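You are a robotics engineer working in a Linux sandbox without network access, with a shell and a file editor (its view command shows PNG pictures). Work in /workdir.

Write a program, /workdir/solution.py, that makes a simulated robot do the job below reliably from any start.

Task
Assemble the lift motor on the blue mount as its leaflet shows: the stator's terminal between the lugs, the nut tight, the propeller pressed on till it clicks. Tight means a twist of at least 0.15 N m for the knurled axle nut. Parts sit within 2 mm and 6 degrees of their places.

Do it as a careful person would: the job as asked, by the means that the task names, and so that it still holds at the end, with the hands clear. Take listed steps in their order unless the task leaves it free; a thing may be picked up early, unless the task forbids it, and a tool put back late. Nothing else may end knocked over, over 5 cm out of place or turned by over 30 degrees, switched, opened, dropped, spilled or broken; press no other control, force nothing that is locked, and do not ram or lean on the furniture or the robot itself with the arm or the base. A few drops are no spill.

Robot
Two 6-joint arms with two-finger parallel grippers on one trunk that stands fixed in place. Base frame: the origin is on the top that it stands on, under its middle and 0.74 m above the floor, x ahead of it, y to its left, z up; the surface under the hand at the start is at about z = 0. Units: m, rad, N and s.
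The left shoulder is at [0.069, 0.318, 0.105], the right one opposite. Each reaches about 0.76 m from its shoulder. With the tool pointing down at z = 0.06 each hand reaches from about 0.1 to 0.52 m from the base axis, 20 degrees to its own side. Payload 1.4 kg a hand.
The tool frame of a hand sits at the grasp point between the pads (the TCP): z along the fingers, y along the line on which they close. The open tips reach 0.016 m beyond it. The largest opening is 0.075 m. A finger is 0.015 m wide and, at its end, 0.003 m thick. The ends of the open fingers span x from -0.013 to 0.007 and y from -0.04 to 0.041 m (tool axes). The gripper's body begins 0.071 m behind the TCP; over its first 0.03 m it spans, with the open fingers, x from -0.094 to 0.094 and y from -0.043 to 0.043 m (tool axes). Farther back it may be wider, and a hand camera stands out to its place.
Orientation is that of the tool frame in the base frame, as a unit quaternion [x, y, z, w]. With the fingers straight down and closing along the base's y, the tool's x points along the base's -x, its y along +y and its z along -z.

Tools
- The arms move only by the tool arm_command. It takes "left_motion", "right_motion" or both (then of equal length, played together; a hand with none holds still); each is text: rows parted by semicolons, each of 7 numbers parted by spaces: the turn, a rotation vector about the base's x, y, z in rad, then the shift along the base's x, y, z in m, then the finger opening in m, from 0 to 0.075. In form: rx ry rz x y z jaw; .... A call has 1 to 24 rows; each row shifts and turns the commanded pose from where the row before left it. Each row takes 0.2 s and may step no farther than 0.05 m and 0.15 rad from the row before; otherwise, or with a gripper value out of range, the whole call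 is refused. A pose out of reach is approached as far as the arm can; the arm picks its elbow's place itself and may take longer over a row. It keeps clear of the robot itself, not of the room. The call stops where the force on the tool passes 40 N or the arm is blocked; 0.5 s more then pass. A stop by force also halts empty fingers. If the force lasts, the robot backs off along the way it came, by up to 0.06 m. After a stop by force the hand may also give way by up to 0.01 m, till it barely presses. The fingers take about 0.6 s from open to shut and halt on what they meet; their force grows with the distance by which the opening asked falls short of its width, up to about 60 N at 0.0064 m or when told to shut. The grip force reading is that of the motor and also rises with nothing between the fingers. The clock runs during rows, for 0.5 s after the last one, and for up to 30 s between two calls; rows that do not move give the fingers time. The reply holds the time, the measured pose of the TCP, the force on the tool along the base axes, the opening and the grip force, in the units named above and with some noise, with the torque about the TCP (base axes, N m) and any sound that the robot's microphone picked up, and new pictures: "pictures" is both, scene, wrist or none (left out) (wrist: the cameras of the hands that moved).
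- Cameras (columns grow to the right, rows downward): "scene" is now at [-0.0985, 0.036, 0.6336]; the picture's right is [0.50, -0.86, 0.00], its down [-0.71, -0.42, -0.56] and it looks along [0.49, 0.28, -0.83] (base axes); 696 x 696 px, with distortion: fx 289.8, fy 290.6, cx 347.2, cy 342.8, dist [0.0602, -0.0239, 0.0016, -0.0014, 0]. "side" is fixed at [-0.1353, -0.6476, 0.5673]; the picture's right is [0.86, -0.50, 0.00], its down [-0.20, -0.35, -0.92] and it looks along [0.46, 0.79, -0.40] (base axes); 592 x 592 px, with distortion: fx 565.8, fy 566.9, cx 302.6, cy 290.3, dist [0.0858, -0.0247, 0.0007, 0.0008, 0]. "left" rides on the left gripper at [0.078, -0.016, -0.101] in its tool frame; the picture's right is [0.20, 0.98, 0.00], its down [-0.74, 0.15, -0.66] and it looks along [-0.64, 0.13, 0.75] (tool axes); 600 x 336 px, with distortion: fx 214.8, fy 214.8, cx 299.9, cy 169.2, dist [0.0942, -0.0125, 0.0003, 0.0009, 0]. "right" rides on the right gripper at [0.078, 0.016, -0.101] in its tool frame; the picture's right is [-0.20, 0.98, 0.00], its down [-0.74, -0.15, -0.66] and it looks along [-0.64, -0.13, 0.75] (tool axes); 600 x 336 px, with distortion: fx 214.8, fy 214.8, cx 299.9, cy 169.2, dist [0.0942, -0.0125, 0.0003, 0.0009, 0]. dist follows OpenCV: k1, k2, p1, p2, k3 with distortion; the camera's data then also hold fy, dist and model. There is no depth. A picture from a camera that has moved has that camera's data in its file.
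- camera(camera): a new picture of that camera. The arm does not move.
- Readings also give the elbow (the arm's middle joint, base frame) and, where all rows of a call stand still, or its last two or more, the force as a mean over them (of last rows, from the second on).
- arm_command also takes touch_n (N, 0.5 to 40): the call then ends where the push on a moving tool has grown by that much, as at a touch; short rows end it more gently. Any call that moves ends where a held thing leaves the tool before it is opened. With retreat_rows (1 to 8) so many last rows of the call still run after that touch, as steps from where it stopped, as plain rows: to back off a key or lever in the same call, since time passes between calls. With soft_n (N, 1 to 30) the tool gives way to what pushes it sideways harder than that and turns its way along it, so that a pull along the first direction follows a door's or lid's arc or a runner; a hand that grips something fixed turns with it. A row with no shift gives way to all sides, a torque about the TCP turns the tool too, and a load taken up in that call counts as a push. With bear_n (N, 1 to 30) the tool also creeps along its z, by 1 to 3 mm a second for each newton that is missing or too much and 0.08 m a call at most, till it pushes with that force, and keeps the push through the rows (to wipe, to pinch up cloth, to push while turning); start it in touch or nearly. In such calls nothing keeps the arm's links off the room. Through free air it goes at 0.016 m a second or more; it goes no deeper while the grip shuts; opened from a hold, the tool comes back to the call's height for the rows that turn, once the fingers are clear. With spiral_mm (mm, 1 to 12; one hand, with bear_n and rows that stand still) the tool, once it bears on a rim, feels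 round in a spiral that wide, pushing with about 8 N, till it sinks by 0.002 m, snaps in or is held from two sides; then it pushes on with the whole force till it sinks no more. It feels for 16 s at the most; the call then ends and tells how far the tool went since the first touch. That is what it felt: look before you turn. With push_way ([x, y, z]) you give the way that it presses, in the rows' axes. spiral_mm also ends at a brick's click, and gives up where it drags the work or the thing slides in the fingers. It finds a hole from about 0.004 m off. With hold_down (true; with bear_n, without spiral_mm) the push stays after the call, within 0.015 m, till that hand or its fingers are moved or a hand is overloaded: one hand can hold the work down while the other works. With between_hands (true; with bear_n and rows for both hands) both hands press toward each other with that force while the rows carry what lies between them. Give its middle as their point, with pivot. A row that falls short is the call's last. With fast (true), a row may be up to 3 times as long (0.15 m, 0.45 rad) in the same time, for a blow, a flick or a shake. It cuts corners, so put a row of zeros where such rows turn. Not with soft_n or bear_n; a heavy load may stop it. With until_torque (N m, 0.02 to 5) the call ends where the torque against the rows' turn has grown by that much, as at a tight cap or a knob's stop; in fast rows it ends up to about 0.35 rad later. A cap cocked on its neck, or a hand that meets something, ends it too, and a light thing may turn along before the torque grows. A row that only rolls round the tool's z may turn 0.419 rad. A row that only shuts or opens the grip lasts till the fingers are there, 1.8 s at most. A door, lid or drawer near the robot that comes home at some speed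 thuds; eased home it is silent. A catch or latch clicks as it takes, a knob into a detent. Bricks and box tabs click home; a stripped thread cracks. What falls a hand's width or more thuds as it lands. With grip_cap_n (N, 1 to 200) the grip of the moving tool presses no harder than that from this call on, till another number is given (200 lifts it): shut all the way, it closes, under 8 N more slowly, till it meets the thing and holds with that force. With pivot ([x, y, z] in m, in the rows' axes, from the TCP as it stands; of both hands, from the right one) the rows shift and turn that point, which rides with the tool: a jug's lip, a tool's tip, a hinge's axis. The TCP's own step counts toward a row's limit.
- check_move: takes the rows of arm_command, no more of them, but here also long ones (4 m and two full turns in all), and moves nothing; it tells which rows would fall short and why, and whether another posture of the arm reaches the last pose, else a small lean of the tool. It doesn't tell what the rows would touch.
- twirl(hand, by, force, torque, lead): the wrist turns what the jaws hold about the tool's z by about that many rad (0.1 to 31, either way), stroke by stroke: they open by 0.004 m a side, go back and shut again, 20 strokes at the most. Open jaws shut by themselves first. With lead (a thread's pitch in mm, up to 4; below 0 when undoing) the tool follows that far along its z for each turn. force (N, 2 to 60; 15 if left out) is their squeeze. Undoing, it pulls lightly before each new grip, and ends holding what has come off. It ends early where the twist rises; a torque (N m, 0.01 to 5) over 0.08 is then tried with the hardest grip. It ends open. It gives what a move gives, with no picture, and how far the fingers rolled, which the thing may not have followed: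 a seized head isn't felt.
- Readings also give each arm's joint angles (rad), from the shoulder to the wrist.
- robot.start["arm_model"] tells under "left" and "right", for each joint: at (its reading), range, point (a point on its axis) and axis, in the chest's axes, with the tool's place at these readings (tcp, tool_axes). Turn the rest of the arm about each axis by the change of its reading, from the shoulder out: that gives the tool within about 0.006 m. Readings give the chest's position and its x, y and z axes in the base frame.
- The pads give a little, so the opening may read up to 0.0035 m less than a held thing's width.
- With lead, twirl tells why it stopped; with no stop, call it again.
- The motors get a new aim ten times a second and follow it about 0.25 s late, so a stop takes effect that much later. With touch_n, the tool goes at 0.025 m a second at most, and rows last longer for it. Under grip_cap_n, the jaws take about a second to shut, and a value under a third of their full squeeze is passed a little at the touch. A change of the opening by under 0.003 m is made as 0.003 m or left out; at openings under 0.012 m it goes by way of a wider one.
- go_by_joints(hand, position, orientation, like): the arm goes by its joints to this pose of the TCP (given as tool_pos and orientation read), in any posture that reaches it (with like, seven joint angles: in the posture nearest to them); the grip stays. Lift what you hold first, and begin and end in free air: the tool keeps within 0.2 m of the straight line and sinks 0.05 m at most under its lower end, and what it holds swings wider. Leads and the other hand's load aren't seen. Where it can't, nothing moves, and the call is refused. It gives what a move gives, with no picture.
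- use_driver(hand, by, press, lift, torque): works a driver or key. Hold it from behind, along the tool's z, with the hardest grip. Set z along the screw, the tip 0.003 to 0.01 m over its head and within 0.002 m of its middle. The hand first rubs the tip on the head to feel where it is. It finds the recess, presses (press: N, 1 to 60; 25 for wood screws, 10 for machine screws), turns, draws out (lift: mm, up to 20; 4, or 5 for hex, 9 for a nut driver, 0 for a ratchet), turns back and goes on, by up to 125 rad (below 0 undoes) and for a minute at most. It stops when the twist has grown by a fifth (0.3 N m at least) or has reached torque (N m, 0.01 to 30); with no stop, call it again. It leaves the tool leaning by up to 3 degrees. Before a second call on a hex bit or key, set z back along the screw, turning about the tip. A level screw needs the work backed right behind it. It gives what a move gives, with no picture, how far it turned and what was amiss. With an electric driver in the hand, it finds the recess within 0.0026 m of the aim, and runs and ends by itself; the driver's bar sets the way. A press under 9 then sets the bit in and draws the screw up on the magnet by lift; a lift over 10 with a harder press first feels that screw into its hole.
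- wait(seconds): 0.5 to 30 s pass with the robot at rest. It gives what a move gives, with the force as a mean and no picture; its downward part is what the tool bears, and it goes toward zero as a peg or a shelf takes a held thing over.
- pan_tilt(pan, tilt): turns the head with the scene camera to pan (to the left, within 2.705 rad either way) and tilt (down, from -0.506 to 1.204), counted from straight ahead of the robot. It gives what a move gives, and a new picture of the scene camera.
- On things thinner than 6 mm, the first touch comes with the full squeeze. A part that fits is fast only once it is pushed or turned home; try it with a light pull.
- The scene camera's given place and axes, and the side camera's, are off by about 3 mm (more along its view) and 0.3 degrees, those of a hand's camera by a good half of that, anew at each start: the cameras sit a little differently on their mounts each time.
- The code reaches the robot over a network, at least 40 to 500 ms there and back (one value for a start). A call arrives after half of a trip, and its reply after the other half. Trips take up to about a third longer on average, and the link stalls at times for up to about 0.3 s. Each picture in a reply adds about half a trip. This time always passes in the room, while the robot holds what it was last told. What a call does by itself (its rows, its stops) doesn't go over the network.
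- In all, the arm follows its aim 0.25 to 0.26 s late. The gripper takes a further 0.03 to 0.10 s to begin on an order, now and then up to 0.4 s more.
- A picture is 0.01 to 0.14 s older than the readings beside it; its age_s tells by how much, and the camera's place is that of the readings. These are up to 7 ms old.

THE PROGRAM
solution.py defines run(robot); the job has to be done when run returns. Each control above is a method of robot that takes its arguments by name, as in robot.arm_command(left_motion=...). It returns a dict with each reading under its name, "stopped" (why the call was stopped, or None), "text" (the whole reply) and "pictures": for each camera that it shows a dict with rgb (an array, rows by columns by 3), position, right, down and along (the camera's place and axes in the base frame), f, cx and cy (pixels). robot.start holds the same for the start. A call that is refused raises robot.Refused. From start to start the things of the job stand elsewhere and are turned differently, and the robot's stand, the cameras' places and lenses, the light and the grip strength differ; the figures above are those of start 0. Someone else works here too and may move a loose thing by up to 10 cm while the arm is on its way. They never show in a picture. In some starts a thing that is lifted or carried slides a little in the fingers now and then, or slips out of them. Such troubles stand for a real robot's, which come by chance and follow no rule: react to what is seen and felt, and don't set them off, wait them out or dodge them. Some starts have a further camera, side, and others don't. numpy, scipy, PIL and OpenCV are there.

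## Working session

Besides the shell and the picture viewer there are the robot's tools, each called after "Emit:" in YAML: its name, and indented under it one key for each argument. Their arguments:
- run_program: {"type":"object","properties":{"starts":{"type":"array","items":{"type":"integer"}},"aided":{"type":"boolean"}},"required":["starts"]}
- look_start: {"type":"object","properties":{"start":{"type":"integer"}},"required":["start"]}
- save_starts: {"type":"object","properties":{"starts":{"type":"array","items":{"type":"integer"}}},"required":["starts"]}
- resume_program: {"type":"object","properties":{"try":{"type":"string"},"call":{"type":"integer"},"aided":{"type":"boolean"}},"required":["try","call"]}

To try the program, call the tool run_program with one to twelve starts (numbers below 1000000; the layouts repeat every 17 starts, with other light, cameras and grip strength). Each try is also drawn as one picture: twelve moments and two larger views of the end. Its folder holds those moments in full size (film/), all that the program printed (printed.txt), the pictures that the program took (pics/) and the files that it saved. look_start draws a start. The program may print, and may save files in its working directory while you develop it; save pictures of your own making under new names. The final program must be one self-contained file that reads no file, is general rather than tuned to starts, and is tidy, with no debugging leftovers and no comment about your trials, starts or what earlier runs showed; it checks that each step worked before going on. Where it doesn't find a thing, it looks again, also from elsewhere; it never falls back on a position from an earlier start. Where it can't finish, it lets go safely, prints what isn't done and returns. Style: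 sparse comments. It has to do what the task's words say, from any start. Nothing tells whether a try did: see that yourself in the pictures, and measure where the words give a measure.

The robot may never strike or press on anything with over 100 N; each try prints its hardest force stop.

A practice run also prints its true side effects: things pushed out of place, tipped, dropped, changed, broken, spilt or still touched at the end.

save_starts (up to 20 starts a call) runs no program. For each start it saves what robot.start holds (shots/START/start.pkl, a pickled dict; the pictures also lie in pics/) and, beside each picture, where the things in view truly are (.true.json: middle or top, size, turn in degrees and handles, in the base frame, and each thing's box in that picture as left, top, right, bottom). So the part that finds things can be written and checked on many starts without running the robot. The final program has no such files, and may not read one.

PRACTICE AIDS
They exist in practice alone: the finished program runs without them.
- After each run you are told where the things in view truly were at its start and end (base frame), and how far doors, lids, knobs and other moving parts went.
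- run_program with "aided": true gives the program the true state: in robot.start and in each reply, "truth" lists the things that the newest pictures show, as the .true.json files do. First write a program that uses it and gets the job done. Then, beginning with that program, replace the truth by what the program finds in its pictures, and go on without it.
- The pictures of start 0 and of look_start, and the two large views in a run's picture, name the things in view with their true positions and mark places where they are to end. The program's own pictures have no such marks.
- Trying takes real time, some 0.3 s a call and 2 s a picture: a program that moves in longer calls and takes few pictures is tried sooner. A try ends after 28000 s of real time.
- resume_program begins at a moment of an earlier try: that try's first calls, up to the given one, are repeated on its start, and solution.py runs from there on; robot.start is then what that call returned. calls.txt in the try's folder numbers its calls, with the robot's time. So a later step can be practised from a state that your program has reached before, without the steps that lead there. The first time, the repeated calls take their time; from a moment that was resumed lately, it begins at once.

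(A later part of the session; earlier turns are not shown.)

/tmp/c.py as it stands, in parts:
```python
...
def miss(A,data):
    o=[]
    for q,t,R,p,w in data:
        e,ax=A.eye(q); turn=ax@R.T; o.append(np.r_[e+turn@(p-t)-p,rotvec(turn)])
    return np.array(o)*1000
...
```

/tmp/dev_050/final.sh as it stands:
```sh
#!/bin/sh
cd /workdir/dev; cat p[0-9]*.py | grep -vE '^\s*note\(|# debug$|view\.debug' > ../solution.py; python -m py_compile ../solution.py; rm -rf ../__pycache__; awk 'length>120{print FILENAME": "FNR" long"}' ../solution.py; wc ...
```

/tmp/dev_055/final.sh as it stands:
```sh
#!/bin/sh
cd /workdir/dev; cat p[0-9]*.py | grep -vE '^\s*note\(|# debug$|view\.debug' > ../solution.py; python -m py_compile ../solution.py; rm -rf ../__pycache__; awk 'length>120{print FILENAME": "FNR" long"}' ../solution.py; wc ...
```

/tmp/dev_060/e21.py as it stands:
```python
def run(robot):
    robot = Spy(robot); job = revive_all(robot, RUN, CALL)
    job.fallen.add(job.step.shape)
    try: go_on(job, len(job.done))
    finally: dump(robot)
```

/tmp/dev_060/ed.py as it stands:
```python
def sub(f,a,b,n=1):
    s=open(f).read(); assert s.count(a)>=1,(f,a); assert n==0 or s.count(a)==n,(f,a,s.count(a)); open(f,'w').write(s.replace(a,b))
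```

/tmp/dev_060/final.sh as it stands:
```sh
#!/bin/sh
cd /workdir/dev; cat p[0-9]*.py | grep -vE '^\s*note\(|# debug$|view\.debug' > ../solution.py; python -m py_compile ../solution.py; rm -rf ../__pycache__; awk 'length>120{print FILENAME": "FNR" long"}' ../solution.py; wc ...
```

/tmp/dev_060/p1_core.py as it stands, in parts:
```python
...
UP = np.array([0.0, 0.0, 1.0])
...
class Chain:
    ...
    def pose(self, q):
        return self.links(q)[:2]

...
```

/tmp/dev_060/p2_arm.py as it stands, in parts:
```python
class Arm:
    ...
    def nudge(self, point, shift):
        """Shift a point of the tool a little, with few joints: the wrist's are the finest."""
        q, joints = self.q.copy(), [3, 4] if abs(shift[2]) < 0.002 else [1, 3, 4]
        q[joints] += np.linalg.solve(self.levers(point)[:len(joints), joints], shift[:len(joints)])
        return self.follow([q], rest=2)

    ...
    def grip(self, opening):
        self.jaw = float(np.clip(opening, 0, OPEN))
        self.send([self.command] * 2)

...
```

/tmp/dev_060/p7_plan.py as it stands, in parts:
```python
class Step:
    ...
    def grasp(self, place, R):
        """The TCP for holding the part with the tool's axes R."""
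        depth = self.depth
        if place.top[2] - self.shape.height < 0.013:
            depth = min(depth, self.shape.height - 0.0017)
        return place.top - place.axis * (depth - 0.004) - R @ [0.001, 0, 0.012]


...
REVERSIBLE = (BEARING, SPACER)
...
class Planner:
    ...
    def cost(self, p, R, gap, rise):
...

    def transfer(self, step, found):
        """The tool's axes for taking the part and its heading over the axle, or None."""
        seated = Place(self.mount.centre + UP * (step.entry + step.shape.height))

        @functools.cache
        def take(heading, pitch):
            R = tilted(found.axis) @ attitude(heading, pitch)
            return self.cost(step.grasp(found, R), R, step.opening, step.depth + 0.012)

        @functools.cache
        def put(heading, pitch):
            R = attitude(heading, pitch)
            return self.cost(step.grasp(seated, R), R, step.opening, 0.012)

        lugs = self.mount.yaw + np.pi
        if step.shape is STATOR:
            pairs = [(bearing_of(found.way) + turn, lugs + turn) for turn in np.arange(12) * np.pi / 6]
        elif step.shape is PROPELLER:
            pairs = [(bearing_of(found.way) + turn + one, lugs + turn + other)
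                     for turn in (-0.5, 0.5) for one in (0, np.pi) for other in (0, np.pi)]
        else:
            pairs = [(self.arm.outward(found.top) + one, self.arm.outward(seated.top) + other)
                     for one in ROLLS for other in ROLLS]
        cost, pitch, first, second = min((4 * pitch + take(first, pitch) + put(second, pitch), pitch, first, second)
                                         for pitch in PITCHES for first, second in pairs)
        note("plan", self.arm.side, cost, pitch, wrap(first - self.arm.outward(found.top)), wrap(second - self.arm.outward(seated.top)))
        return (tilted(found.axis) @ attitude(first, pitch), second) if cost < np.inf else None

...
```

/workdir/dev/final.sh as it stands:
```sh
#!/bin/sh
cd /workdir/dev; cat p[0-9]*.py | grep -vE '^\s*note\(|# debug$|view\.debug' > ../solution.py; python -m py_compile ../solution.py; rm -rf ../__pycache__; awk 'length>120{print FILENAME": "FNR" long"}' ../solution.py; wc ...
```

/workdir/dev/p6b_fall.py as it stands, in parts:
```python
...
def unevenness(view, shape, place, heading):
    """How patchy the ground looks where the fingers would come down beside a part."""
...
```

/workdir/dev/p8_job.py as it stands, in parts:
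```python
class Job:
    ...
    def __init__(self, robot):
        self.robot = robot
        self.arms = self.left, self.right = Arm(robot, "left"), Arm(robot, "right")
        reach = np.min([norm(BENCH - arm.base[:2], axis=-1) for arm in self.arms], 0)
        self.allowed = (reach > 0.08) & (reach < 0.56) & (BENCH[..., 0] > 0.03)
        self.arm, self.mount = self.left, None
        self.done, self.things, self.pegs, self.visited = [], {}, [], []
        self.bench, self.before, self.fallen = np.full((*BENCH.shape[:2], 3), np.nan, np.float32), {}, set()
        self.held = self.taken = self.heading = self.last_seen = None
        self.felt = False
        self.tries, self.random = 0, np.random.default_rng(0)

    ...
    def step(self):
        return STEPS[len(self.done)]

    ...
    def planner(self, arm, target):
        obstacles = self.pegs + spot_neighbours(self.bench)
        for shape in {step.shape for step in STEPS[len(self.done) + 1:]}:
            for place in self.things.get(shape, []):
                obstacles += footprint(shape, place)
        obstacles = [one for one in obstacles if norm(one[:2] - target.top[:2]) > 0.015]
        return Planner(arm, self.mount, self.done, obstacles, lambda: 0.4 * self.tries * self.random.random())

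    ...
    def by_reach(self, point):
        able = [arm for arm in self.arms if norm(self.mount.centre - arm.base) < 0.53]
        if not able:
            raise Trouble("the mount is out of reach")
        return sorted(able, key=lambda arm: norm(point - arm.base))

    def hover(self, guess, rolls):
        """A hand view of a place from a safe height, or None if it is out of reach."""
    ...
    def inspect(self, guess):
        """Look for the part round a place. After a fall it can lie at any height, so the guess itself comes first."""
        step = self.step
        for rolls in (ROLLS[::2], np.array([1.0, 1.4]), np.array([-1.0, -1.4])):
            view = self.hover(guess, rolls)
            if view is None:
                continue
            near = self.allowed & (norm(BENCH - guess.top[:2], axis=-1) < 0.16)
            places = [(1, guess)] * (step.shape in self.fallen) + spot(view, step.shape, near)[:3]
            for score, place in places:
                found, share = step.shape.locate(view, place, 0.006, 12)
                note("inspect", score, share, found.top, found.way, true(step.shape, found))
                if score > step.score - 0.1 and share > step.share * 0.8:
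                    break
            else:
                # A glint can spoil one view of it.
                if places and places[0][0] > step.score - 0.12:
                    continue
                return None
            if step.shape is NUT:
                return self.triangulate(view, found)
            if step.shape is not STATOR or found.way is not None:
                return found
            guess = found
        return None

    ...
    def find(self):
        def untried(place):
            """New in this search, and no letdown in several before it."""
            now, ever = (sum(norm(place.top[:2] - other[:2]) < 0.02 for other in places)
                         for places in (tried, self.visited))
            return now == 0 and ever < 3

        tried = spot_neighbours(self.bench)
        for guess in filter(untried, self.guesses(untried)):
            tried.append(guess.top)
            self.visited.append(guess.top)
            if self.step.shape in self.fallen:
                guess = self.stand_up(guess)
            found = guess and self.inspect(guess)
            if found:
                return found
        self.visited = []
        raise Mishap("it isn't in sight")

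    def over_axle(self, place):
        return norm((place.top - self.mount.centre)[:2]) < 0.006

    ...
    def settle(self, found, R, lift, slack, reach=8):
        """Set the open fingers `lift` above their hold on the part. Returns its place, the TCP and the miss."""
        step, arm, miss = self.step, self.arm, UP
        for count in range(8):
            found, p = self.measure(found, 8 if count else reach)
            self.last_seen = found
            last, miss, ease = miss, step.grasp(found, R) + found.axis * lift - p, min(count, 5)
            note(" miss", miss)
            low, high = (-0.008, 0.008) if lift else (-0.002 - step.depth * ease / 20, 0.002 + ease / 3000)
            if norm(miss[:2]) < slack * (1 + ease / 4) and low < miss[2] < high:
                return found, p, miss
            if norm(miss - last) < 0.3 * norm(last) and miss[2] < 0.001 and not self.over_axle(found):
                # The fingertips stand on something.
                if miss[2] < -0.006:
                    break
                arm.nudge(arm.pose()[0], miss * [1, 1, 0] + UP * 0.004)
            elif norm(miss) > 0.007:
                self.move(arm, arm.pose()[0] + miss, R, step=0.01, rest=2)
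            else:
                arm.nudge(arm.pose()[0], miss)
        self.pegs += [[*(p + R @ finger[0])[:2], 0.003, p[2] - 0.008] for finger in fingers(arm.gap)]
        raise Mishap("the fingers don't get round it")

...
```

```bash
cd /workdir/dev; cat > /tmp/ed1.py <<'EOF'
from ed import sub
sub('p7_plan.py','''    def transfer(self, step, found):
        """The tool's axes for taking the part and its heading over the axle, or None."""''','''    def transfer(self, step, found, closeup):
        """The tool's axes for taking the part and its heading over the axle, or None."""''')
sub('p7_plan.py','''            return self.cost(step.grasp(found, R), R, step.opening, step.depth + 0.012)
''','''            clutter = max(unevenness(closeup, step.shape, found, heading) - 0.08, 0) if closeup else 0
            return self.cost(step.grasp(found, R), R, step.opening, step.depth + 0.012) + 18 * clutter
''')
sub('p8_job.py','''self.held = self.taken = self.heading = self.last_seen = None''','''self.held = self.taken = self.heading = self.last_seen = self.closeup = None''')
sub('p8_job.py','''            view = self.hover(guess, rolls)
            if view is None:
                continue
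''','''            view = self.closeup = self.hover(guess, rolls)
            if view is None:
                continue
''')
sub('p8_job.py','''        self.last_seen = found
        for arm in self.by_reach(found.top):
            plan = self.planner(arm, found).transfer(step, found)
''','''        self.last_seen, astray = found, shape in REVERSIBLE and shape in self.fallen and not self.over_axle(found)
        for arm in self.by_reach(found.top):
            plan = self.planner(arm, found).transfer(step, found, self.closeup if astray else None)
''')
sub('p8_job.py','''                if miss[2] < -0.006:
                    break
                arm.nudge(arm.pose()[0], miss * [1, 1, 0] + UP * 0.004)
''','''                if miss[2] < -0.006 and arm.jaw <= narrow:
                    break
                arm.nudge(arm.pose()[0], miss * [1, 1, 0] + UP * 0.004)
                if miss[2] < -0.006:
                    arm.grip(narrow)
''')
sub('p8_job.py','''        step, arm, miss = self.step, self.arm, UP
        for count in range(8):''','''        step, arm, miss, narrow = self.step, self.arm, UP, 2 * self.step.shape.radius + 0.008
        for count in range(9):''')
sub('p8_job.py','''            return now == 0 and ever < 3
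''','''            return now == 0 and ever < 6
''')
sub('p8_job.py','''            self.visited.append(guess.top)
''','''            self.visited += [guess.top] * 2
''')
sub('p8_job.py','''            if found:
                return found
        self.visited = []''','''            if found:
                self.visited.pop()
                return found
        self.visited = []''')
EOF
python /tmp/ed1.py 2>&1 || PYTHONPATH=. python /tmp/ed1.py; grep -n "closeup\|narrow" p*.py; cat rv.py; /tmp/go.sh e21.py "RUN,CALL='060_start217',99"; ls /workdir /workdir/tries 2>/dev/null | head -30
```

```text
Traceback (most recent call last):
  File "/tmp/ed1.py", line 1, in <module>
    from ed import sub
ModuleNotFoundError: No module named 'ed'
p7_plan.py:95:    def transfer(self, step, found, closeup):
p7_plan.py:102:            clutter = max(unevenness(closeup, step.shape, found, heading) - 0.08, 0) if closeup else 0
p8_job.py:14:        self.held = self.taken = self.heading = self.last_seen = self.closeup = None
p8_job.py:217:            view = self.closeup = self.hover(guess, rolls)
p8_job.py:356:        step, arm, miss, narrow = self.step, self.arm, UP, 2 * self.step.shape.radius + 0.008
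p8_job.py:367:                if miss[2] < -0.006 and arm.jaw <= narrow:
p8_job.py:371:                    arm.grip(narrow)
p8_job.py:397:            plan = self.planner(arm, found).transfer(step, found, self.closeup if astray else None)


def revive(robot, run, call):
    L = pickle.load(open(f'/workdir/runs/{run}/log.pkl', 'rb'))
    now = robot.start; robot.start = L[0]['r']
    job = Job(robot); JOB[:] = [job]; e = L[min(call + 1, len(L) - 1)]; st = e['state']
    pl = lambda p: p and Place(*p)
    for arm, a in zip(job.arms, st['arms']):
        last = [x for x in L[:call + 1] if 'left_joint angles' in x['r']][-1]['r']
        arm.read(now if 'left_joint angles' in now else last); arm.command = arm.q; arm.jaw = OPEN
        for k, v in a.items(): setattr(arm, k, v)
        for x in L[:call + 1]:
            if x.get('side') == arm.side:
                arm.command = np.array(x['r'][arm.side + '_joint angles'])[arm.chain.used] if x['r']['stopped'] else x['cmd'][-1]
                arm.jaw = float(x['kw'][arm.side + '_motion'].split()[-1])
    job.mount = Mount(*e['mount']); job.done = STEPS[:e['done']]
    job.arm = job.left if st['arm'] == 'left' else job.right
    job.pegs, job.held, job.last_seen, job.heading = st['pegs'], pl(st['held']), pl(st['last_seen']), st['heading']
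    job.felt = st.get('felt', False)
    job.taken = st['taken'] and (pl(st['taken'][0]), st['taken'][1])
    return job


def revive_all(robot, run, call):
    job = revive(robot, run, call); L = pickle.load(open(f'/workdir/runs/{run}/log.pkl', 'rb'))
    done, replies, seen = job.done, [a.reply for a in job.arms], 0
    offsets = BENCH - job.mount.centre[:2]
    job.allowed &= (norm(offsets, axis=-1) < 0.42) & (offsets[..., 0] < 0.19)
    class Old:
        def camera(s, camera): return s.r
    job.robot = Old()
    for e in L[:call + 1]:
        if 'left_joint angles' in e['r']:
            for a in job.arms: a.read(e['r'])
        job.done = STEPS[:e.get('done', 0)]
        if 'find<' in e.get('tag', '') + '<' or 'take' in e.get('tag', ''): job.before.setdefault(job.step.shape, job.bench)
        if e.get('cam') == 'scene': job.robot.r = e['r']; job.scene()
    job.robot, job.done = robot, done
    job.before.setdefault(job.step.shape, job.bench)
    for a, r in zip(job.arms, replies): a.read(r)
    return job


def go_on(job, last=6, first=1):
    for step in STEPS[len(job.done):last + 1]:
        job.before.setdefault(step.shape, job.bench)
        for job.tries in range(first, 10):
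            try:
                note("==", step.shape.name, job.tries)
                if job.tries > 1: job.fallen.add(step.shape)
                if job.tries: job.recover()
                job.fit(); break
            except Mishap as mishap: note("MISHAP", mishap)
        else: print('FAILED', step.shape.name); return
        job.done.append(step); job.last_seen = None; first = 0
    print('done')
/workdir:
dev
pics
runs
shots
solution.py
start0
```

Emit:
resume_program:
  try: "060_start217"
  call: 99
  aided: true

```text
start 217: the program ran to its end; ended at 237 s after 44 calls; force stops 0; side effects: none; picture: runs/061_start217/film.png
truly, at the start (base frame, m): ball bearing middle [0.273, -0.097, 0.022], turned 72.0 degrees; ball bearing middle [0.33, -0.115, 0.022], turned 72.0 degrees; brass bearing spacer middle [0.256, -0.15, 0.023], turned 72.0 degrees; copper-wound stator middle [0.354, -0.213, 0.019], turned 151.0 degrees; rotor bell middle [0.101, -0.148, 0.014], turned 122.0 degrees; knurled axle nut middle [0.412, -0.236, 0.018], turned 72.0 degrees; spinner propeller middle [0.263, 0.176, 0.02], turned 82.0 degrees; white motor arm middle [0.38, -0.42, 0.039], turned 90.0 degrees; red motor arm middle [0.324, -0.42, 0.039], turned 90.0 degrees; top plate middle [0.462, -0.42, 0.023], turned 0.0 degrees; motor parts board middle [0.345, -0.167, 0.012], turned -108.0 degrees; arm board middle [0.347, -0.42, 0.009], turned -90.0 degrees; white motor arm middle [0.268, -0.42, 0.039], turned 90.0 degrees; red motor arm middle [0.212, -0.42, 0.039], turned 90.0 degrees; lift motor leaflet middle [0.596, 0.0, 0.133], turned -90.0 degrees; quadcopter hub plate middle [0.325, -0.72, 0.024], turned -90.0 degrees
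truly, at the end (base frame, m): ball bearing middle [0.317, 0.0, 0.056], turned -59.0 degrees; ball bearing middle [0.317, 0.0, 0.039], turned 91.0 degrees; brass bearing spacer middle [0.317, 0.0, 0.047], turned 77.0 degrees; copper-wound stator middle [0.354, -0.214, 0.019], turned 151.0 degrees; rotor bell middle [0.101, -0.148, 0.014], turned 122.0 degrees; knurled axle nut middle [0.413, -0.236, 0.018], turned 72.0 degrees; spinner propeller middle [0.263, 0.176, 0.02], turned 82.0 degrees; motor parts board middle [0.345, -0.168, 0.012], turned -108.0 degrees; lift motor leaflet middle [0.596, 0.0, 0.133], turned -90.0 degrees; red motor arm middle [0.324, -0.42, 0.039], turned 90.0 degrees; white motor arm middle [0.268, -0.42, 0.039], turned 90.0 degrees; white motor arm middle [0.38, -0.42, 0.039], turned 90.0 degrees; red motor arm middle [0.212, -0.42, 0.039], turned 90.0 degrees; arm board middle [0.347, -0.42, 0.009], turned -90.0 degrees
done
calls 44 clock [236.8] []
```

```bash
cd /workdir; cat runs/061_start217/printed.txt | head -5; ls runs/061_start217; cat /tmp/k3.py; cat /tmp/k8.py; cat dev/dbg.py
```

```text
done
calls 44 clock [236.8] []
calls.txt
film
film.png
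log.pkl
notes.txt
pics
printed.txt
solution.py
import sys,glob; sys.path.insert(0,'/workdir/dev')
from lib import *
# which things that are not parts moved, and between which calls
for d in sorted(sum([glob.glob('/workdir/runs/'+p+'*/log.pkl') for p in sys.argv[1:]],[])):
    run=d.split('/')[-2]; L=load(run); last={}; out=[]
    for i,e in enumerate(L):
        for t in e['r'].get('truth',[]) or []:
            n=t['name']
            if not any(k in n for k in ('leaflet','board','top plate','hub plate')): continue
            c=np.array(t['centre'])
            if n in last and norm(c-last[n][1])>0.0025: out.append(f"{n}@{last[n][0]}-{i} {((c-last[n][1])*1000).round()}"); last[n]=(i,c)
            elif n in last: last[n]=(i,last[n][1])
            else: last[n]=(i,c)
    if out: print(run,'; '.join(out[:14]))
import sys,glob; sys.path.insert(0,'/workdir/dev')
from lib import *
# true turning of the nut in each stroke
for d in sorted(sum([glob.glob('/workdir/runs/'+p+'*/log.pkl') for p in sys.argv[1:]],[])):
    run=d.split('/')[-2]; L=load(run); Y=[]; n=0; stops=[]
    for i,e in enumerate(L):
        if 'until_torque' in e.get('kw',{}):
            if not L[i-1].get('kw',{}).get('until_torque'): n+=1
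            if e['r']['stopped']: stops.append((n,e['r']['text'].split('\n')[0][-60:] if 0 else ''))
        if e.get('cam'):
            T=[t for t in e['r'].get('truth',[]) or [] if 'knurled' in t['name']]
            if T and e['done']>=5: 
                if not Y or Y[-1][0]!=n: Y.append([n,0,0])
                Y[-1][1:]=T[0]['yaw'],T[0]['foot_top_z']
    if len(Y)<3: continue
    dy=[-((b[1]-a[1]+200)%360-200) for a,b in zip(Y,Y[1:])]
    print(run,'n',n,'total %d'%sum(dy),'first',[int(v) for v in dy[:2]],'last',[int(v) for v in dy[-4:]],'z',Y[0][2],Y[-1][2],'stops',[s[0] for s in stops])


import pickle
np.set_printoptions(precision=4, suppress=True, linewidth=170)
LOG, TAG, JOB = [], [''], []
class Spy:
    def __init__(s, robot): s.r = robot; s.start = robot.start; s.Refused = robot.Refused
    def __getattr__(s, name):
        f = getattr(s.r, name)
        def call(**kw):
            import sys
            fr = fr0 = sys._getframe(1); names = []
            while fr is not None and len(names) < 9: names.append(fr.f_code.co_name); fr = fr.f_back
            r = f(**kw)
            cmd = fr0.f_locals.get('commands') if name == 'arm_command' else None
            j = JOB[0] if JOB else None
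            e = dict(call=name, kw=kw, r=r, tag=(STEPS[min(len(j.done), len(STEPS) - 1)].shape.name + ':' + '<'.join(n for n in names if n not in ('look', 'send', 'follow', 'move', 'run', 'assemble', 'fit'))) if j else TAG[0])
            if cmd is not None: e['cmd'] = np.array(cmd); e['side'] = fr0.f_locals['self'].side; e['goal'] = fr0.f_back.f_locals.get('last')
            if name == 'camera':
                e['cam'] = kw['camera']
                for a in j.arms if j else []:
                    if a.side == kw['camera']: e['cal'] = (a.errors.copy(), a.lens_shift.copy())
            if j and j.mount: e['mount'] = (j.mount.centre, j.mount.yaw)
            if j: e['held'] = j.held and (j.held.top.copy(), j.held.axis.copy()); e['done'] = len(j.done)
            if j:
                pl = lambda p: p and (p.top.copy(), p.axis.copy(), p.way)
                e['state'] = dict(arms=[dict(errors=a.errors.copy(), sightings=list(a.sightings), bias=a.bias.copy(), friction=a.friction.copy(), lens_readings=list(a.lens_readings[-15:]), lens_shift=a.lens_shift.copy(), middle=a.middle) for a in j.arms], arm=j.arm.side, pegs=list(j.pegs), held=pl(j.held), last_seen=pl(j.last_seen), heading=j.heading, felt=j.felt, taken=j.taken and (pl(j.taken[0]), j.taken[1]))
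            LOG.append(e)
            x = [l for l in r['text'].split('\n') if not l.startswith(('left_', 'right_', 'clock', 'chest', 'head', 'left joints', 'right joints', 'stops so', 'taken', 'fingers rolled', 'strokes'))]
            if x: OUT.append('   ! %d %s %s' % (len(LOG), name, x))
            return r
        return call
OUT = []
def dump(robot):
    pickle.dump([dict(call='start', r=robot.start)] + LOG, open('log.pkl', 'wb')); open('notes.txt', 'w').write('\n'.join(OUT) + '\n')
    print('calls', len(LOG), 'clock', [e['r']['clock'] for e in LOG if 'clock' in e['r']][-1:], [l[:90] for l in OUT if 'MISHAP' in l or '!' in l and 'snap' not in l and 'torque grew' not in l][:12])
def truth(r, name): return [t for t in r.get('truth', []) if name in t['name'] and 'leaf' not in t['name']]
def true(shape, place):
    T = truth([e for e in LOG if 'cam' in e][-1]['r'], {'bearing': 'ball', 'bell': 'rotor bell'}.get(shape.name, shape.name))
    if not T: return ''
    t = min(T, key=lambda t: norm(np.array(t['centre']) - place.top))
    return 'T(%d %d z%d-%d t%s y%s)' % (*[round(v * 1000) for v in t['centre'][:2] + t['foot_top_z']], t['tilt'], t['yaw'])
def note(*a):
    def f(v):
        if isinstance(v, np.ndarray): return '[' + ' '.join('%.1f' % x for x in v * 1000) + ']'
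        if isinstance(v, (float, np.floating)): return '%.3f' % v
        return str(v)
    OUT.append('%d ' % len(LOG) + ' '.join(f(v) for v in a))
```

```bash
cd /workdir/dev; python /tmp/k3.py 060 2>&1 | tail -20; python /tmp/k8.py 060 2>&1 | tail -14; cp -r /workdir/dev /tmp/dev_061; ./final.sh; grep -n "note\|debug\|true(" ../solution.py; python -m pyflakes ../solution.py 2>&1 | head
```

```text
060_start215 n 19 total 2155 first [126, 125] last [118, 127, 36, 9] z [0.067, 0.086] [0.06, 0.079] stops [18, 19]
060_start216 n 18 total 2156 first [125, 127] last [133, 129, 126, 21] z [0.067, 0.086] [0.06, 0.079] stops [18]
060_start218 n 18 total 2160 first [124, 119] last [125, 115, 131, 75] z [0.067, 0.086] [0.06, 0.079] stops [14, 18]
060_start219 n 17 total 2160 first [124, 117] last [127, 125, 124, 106] z [0.067, 0.086] [0.06, 0.079] stops [17]
060_start220 n 17 total 2159 first [124, 119] last [125, 117, 134, 116] z [0.067, 0.086] [0.06, 0.079] stops [17]
060_start221 n 18 total 2158 first [122, 126] last [125, 128, 126, 27] z [0.067, 0.086] [0.06, 0.079] stops [18]
060_start222 n 19 total 2157 first [125, 116] last [129, 124, 0, 2] z [0.067, 0.086] [0.06, 0.079] stops [18, 19]
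060_start223 n 18 total 2158 first [124, 120] last [115, 129, 127, 36] z [0.067, 0.086] [0.06, 0.079] stops [18]
060_start224 n 20 total 2154 first [126, 127] last [128, 125, 125, 29] z [0.067, 0.086] [0.06, 0.079] stops [12, 13, 20]
060_start225 n 18 total 2162 first [130, 127] last [126, 125, 116, 50] z [0.067, 0.086] [0.06, 0.079] stops [18]
060_start226 n 17 total 2160 first [125, 117] last [120, 135, 135, 118] z [0.067, 0.086] [0.06, 0.079] stops [17]
1946 ../solution.py
python3.13: No module named pyflakes
```

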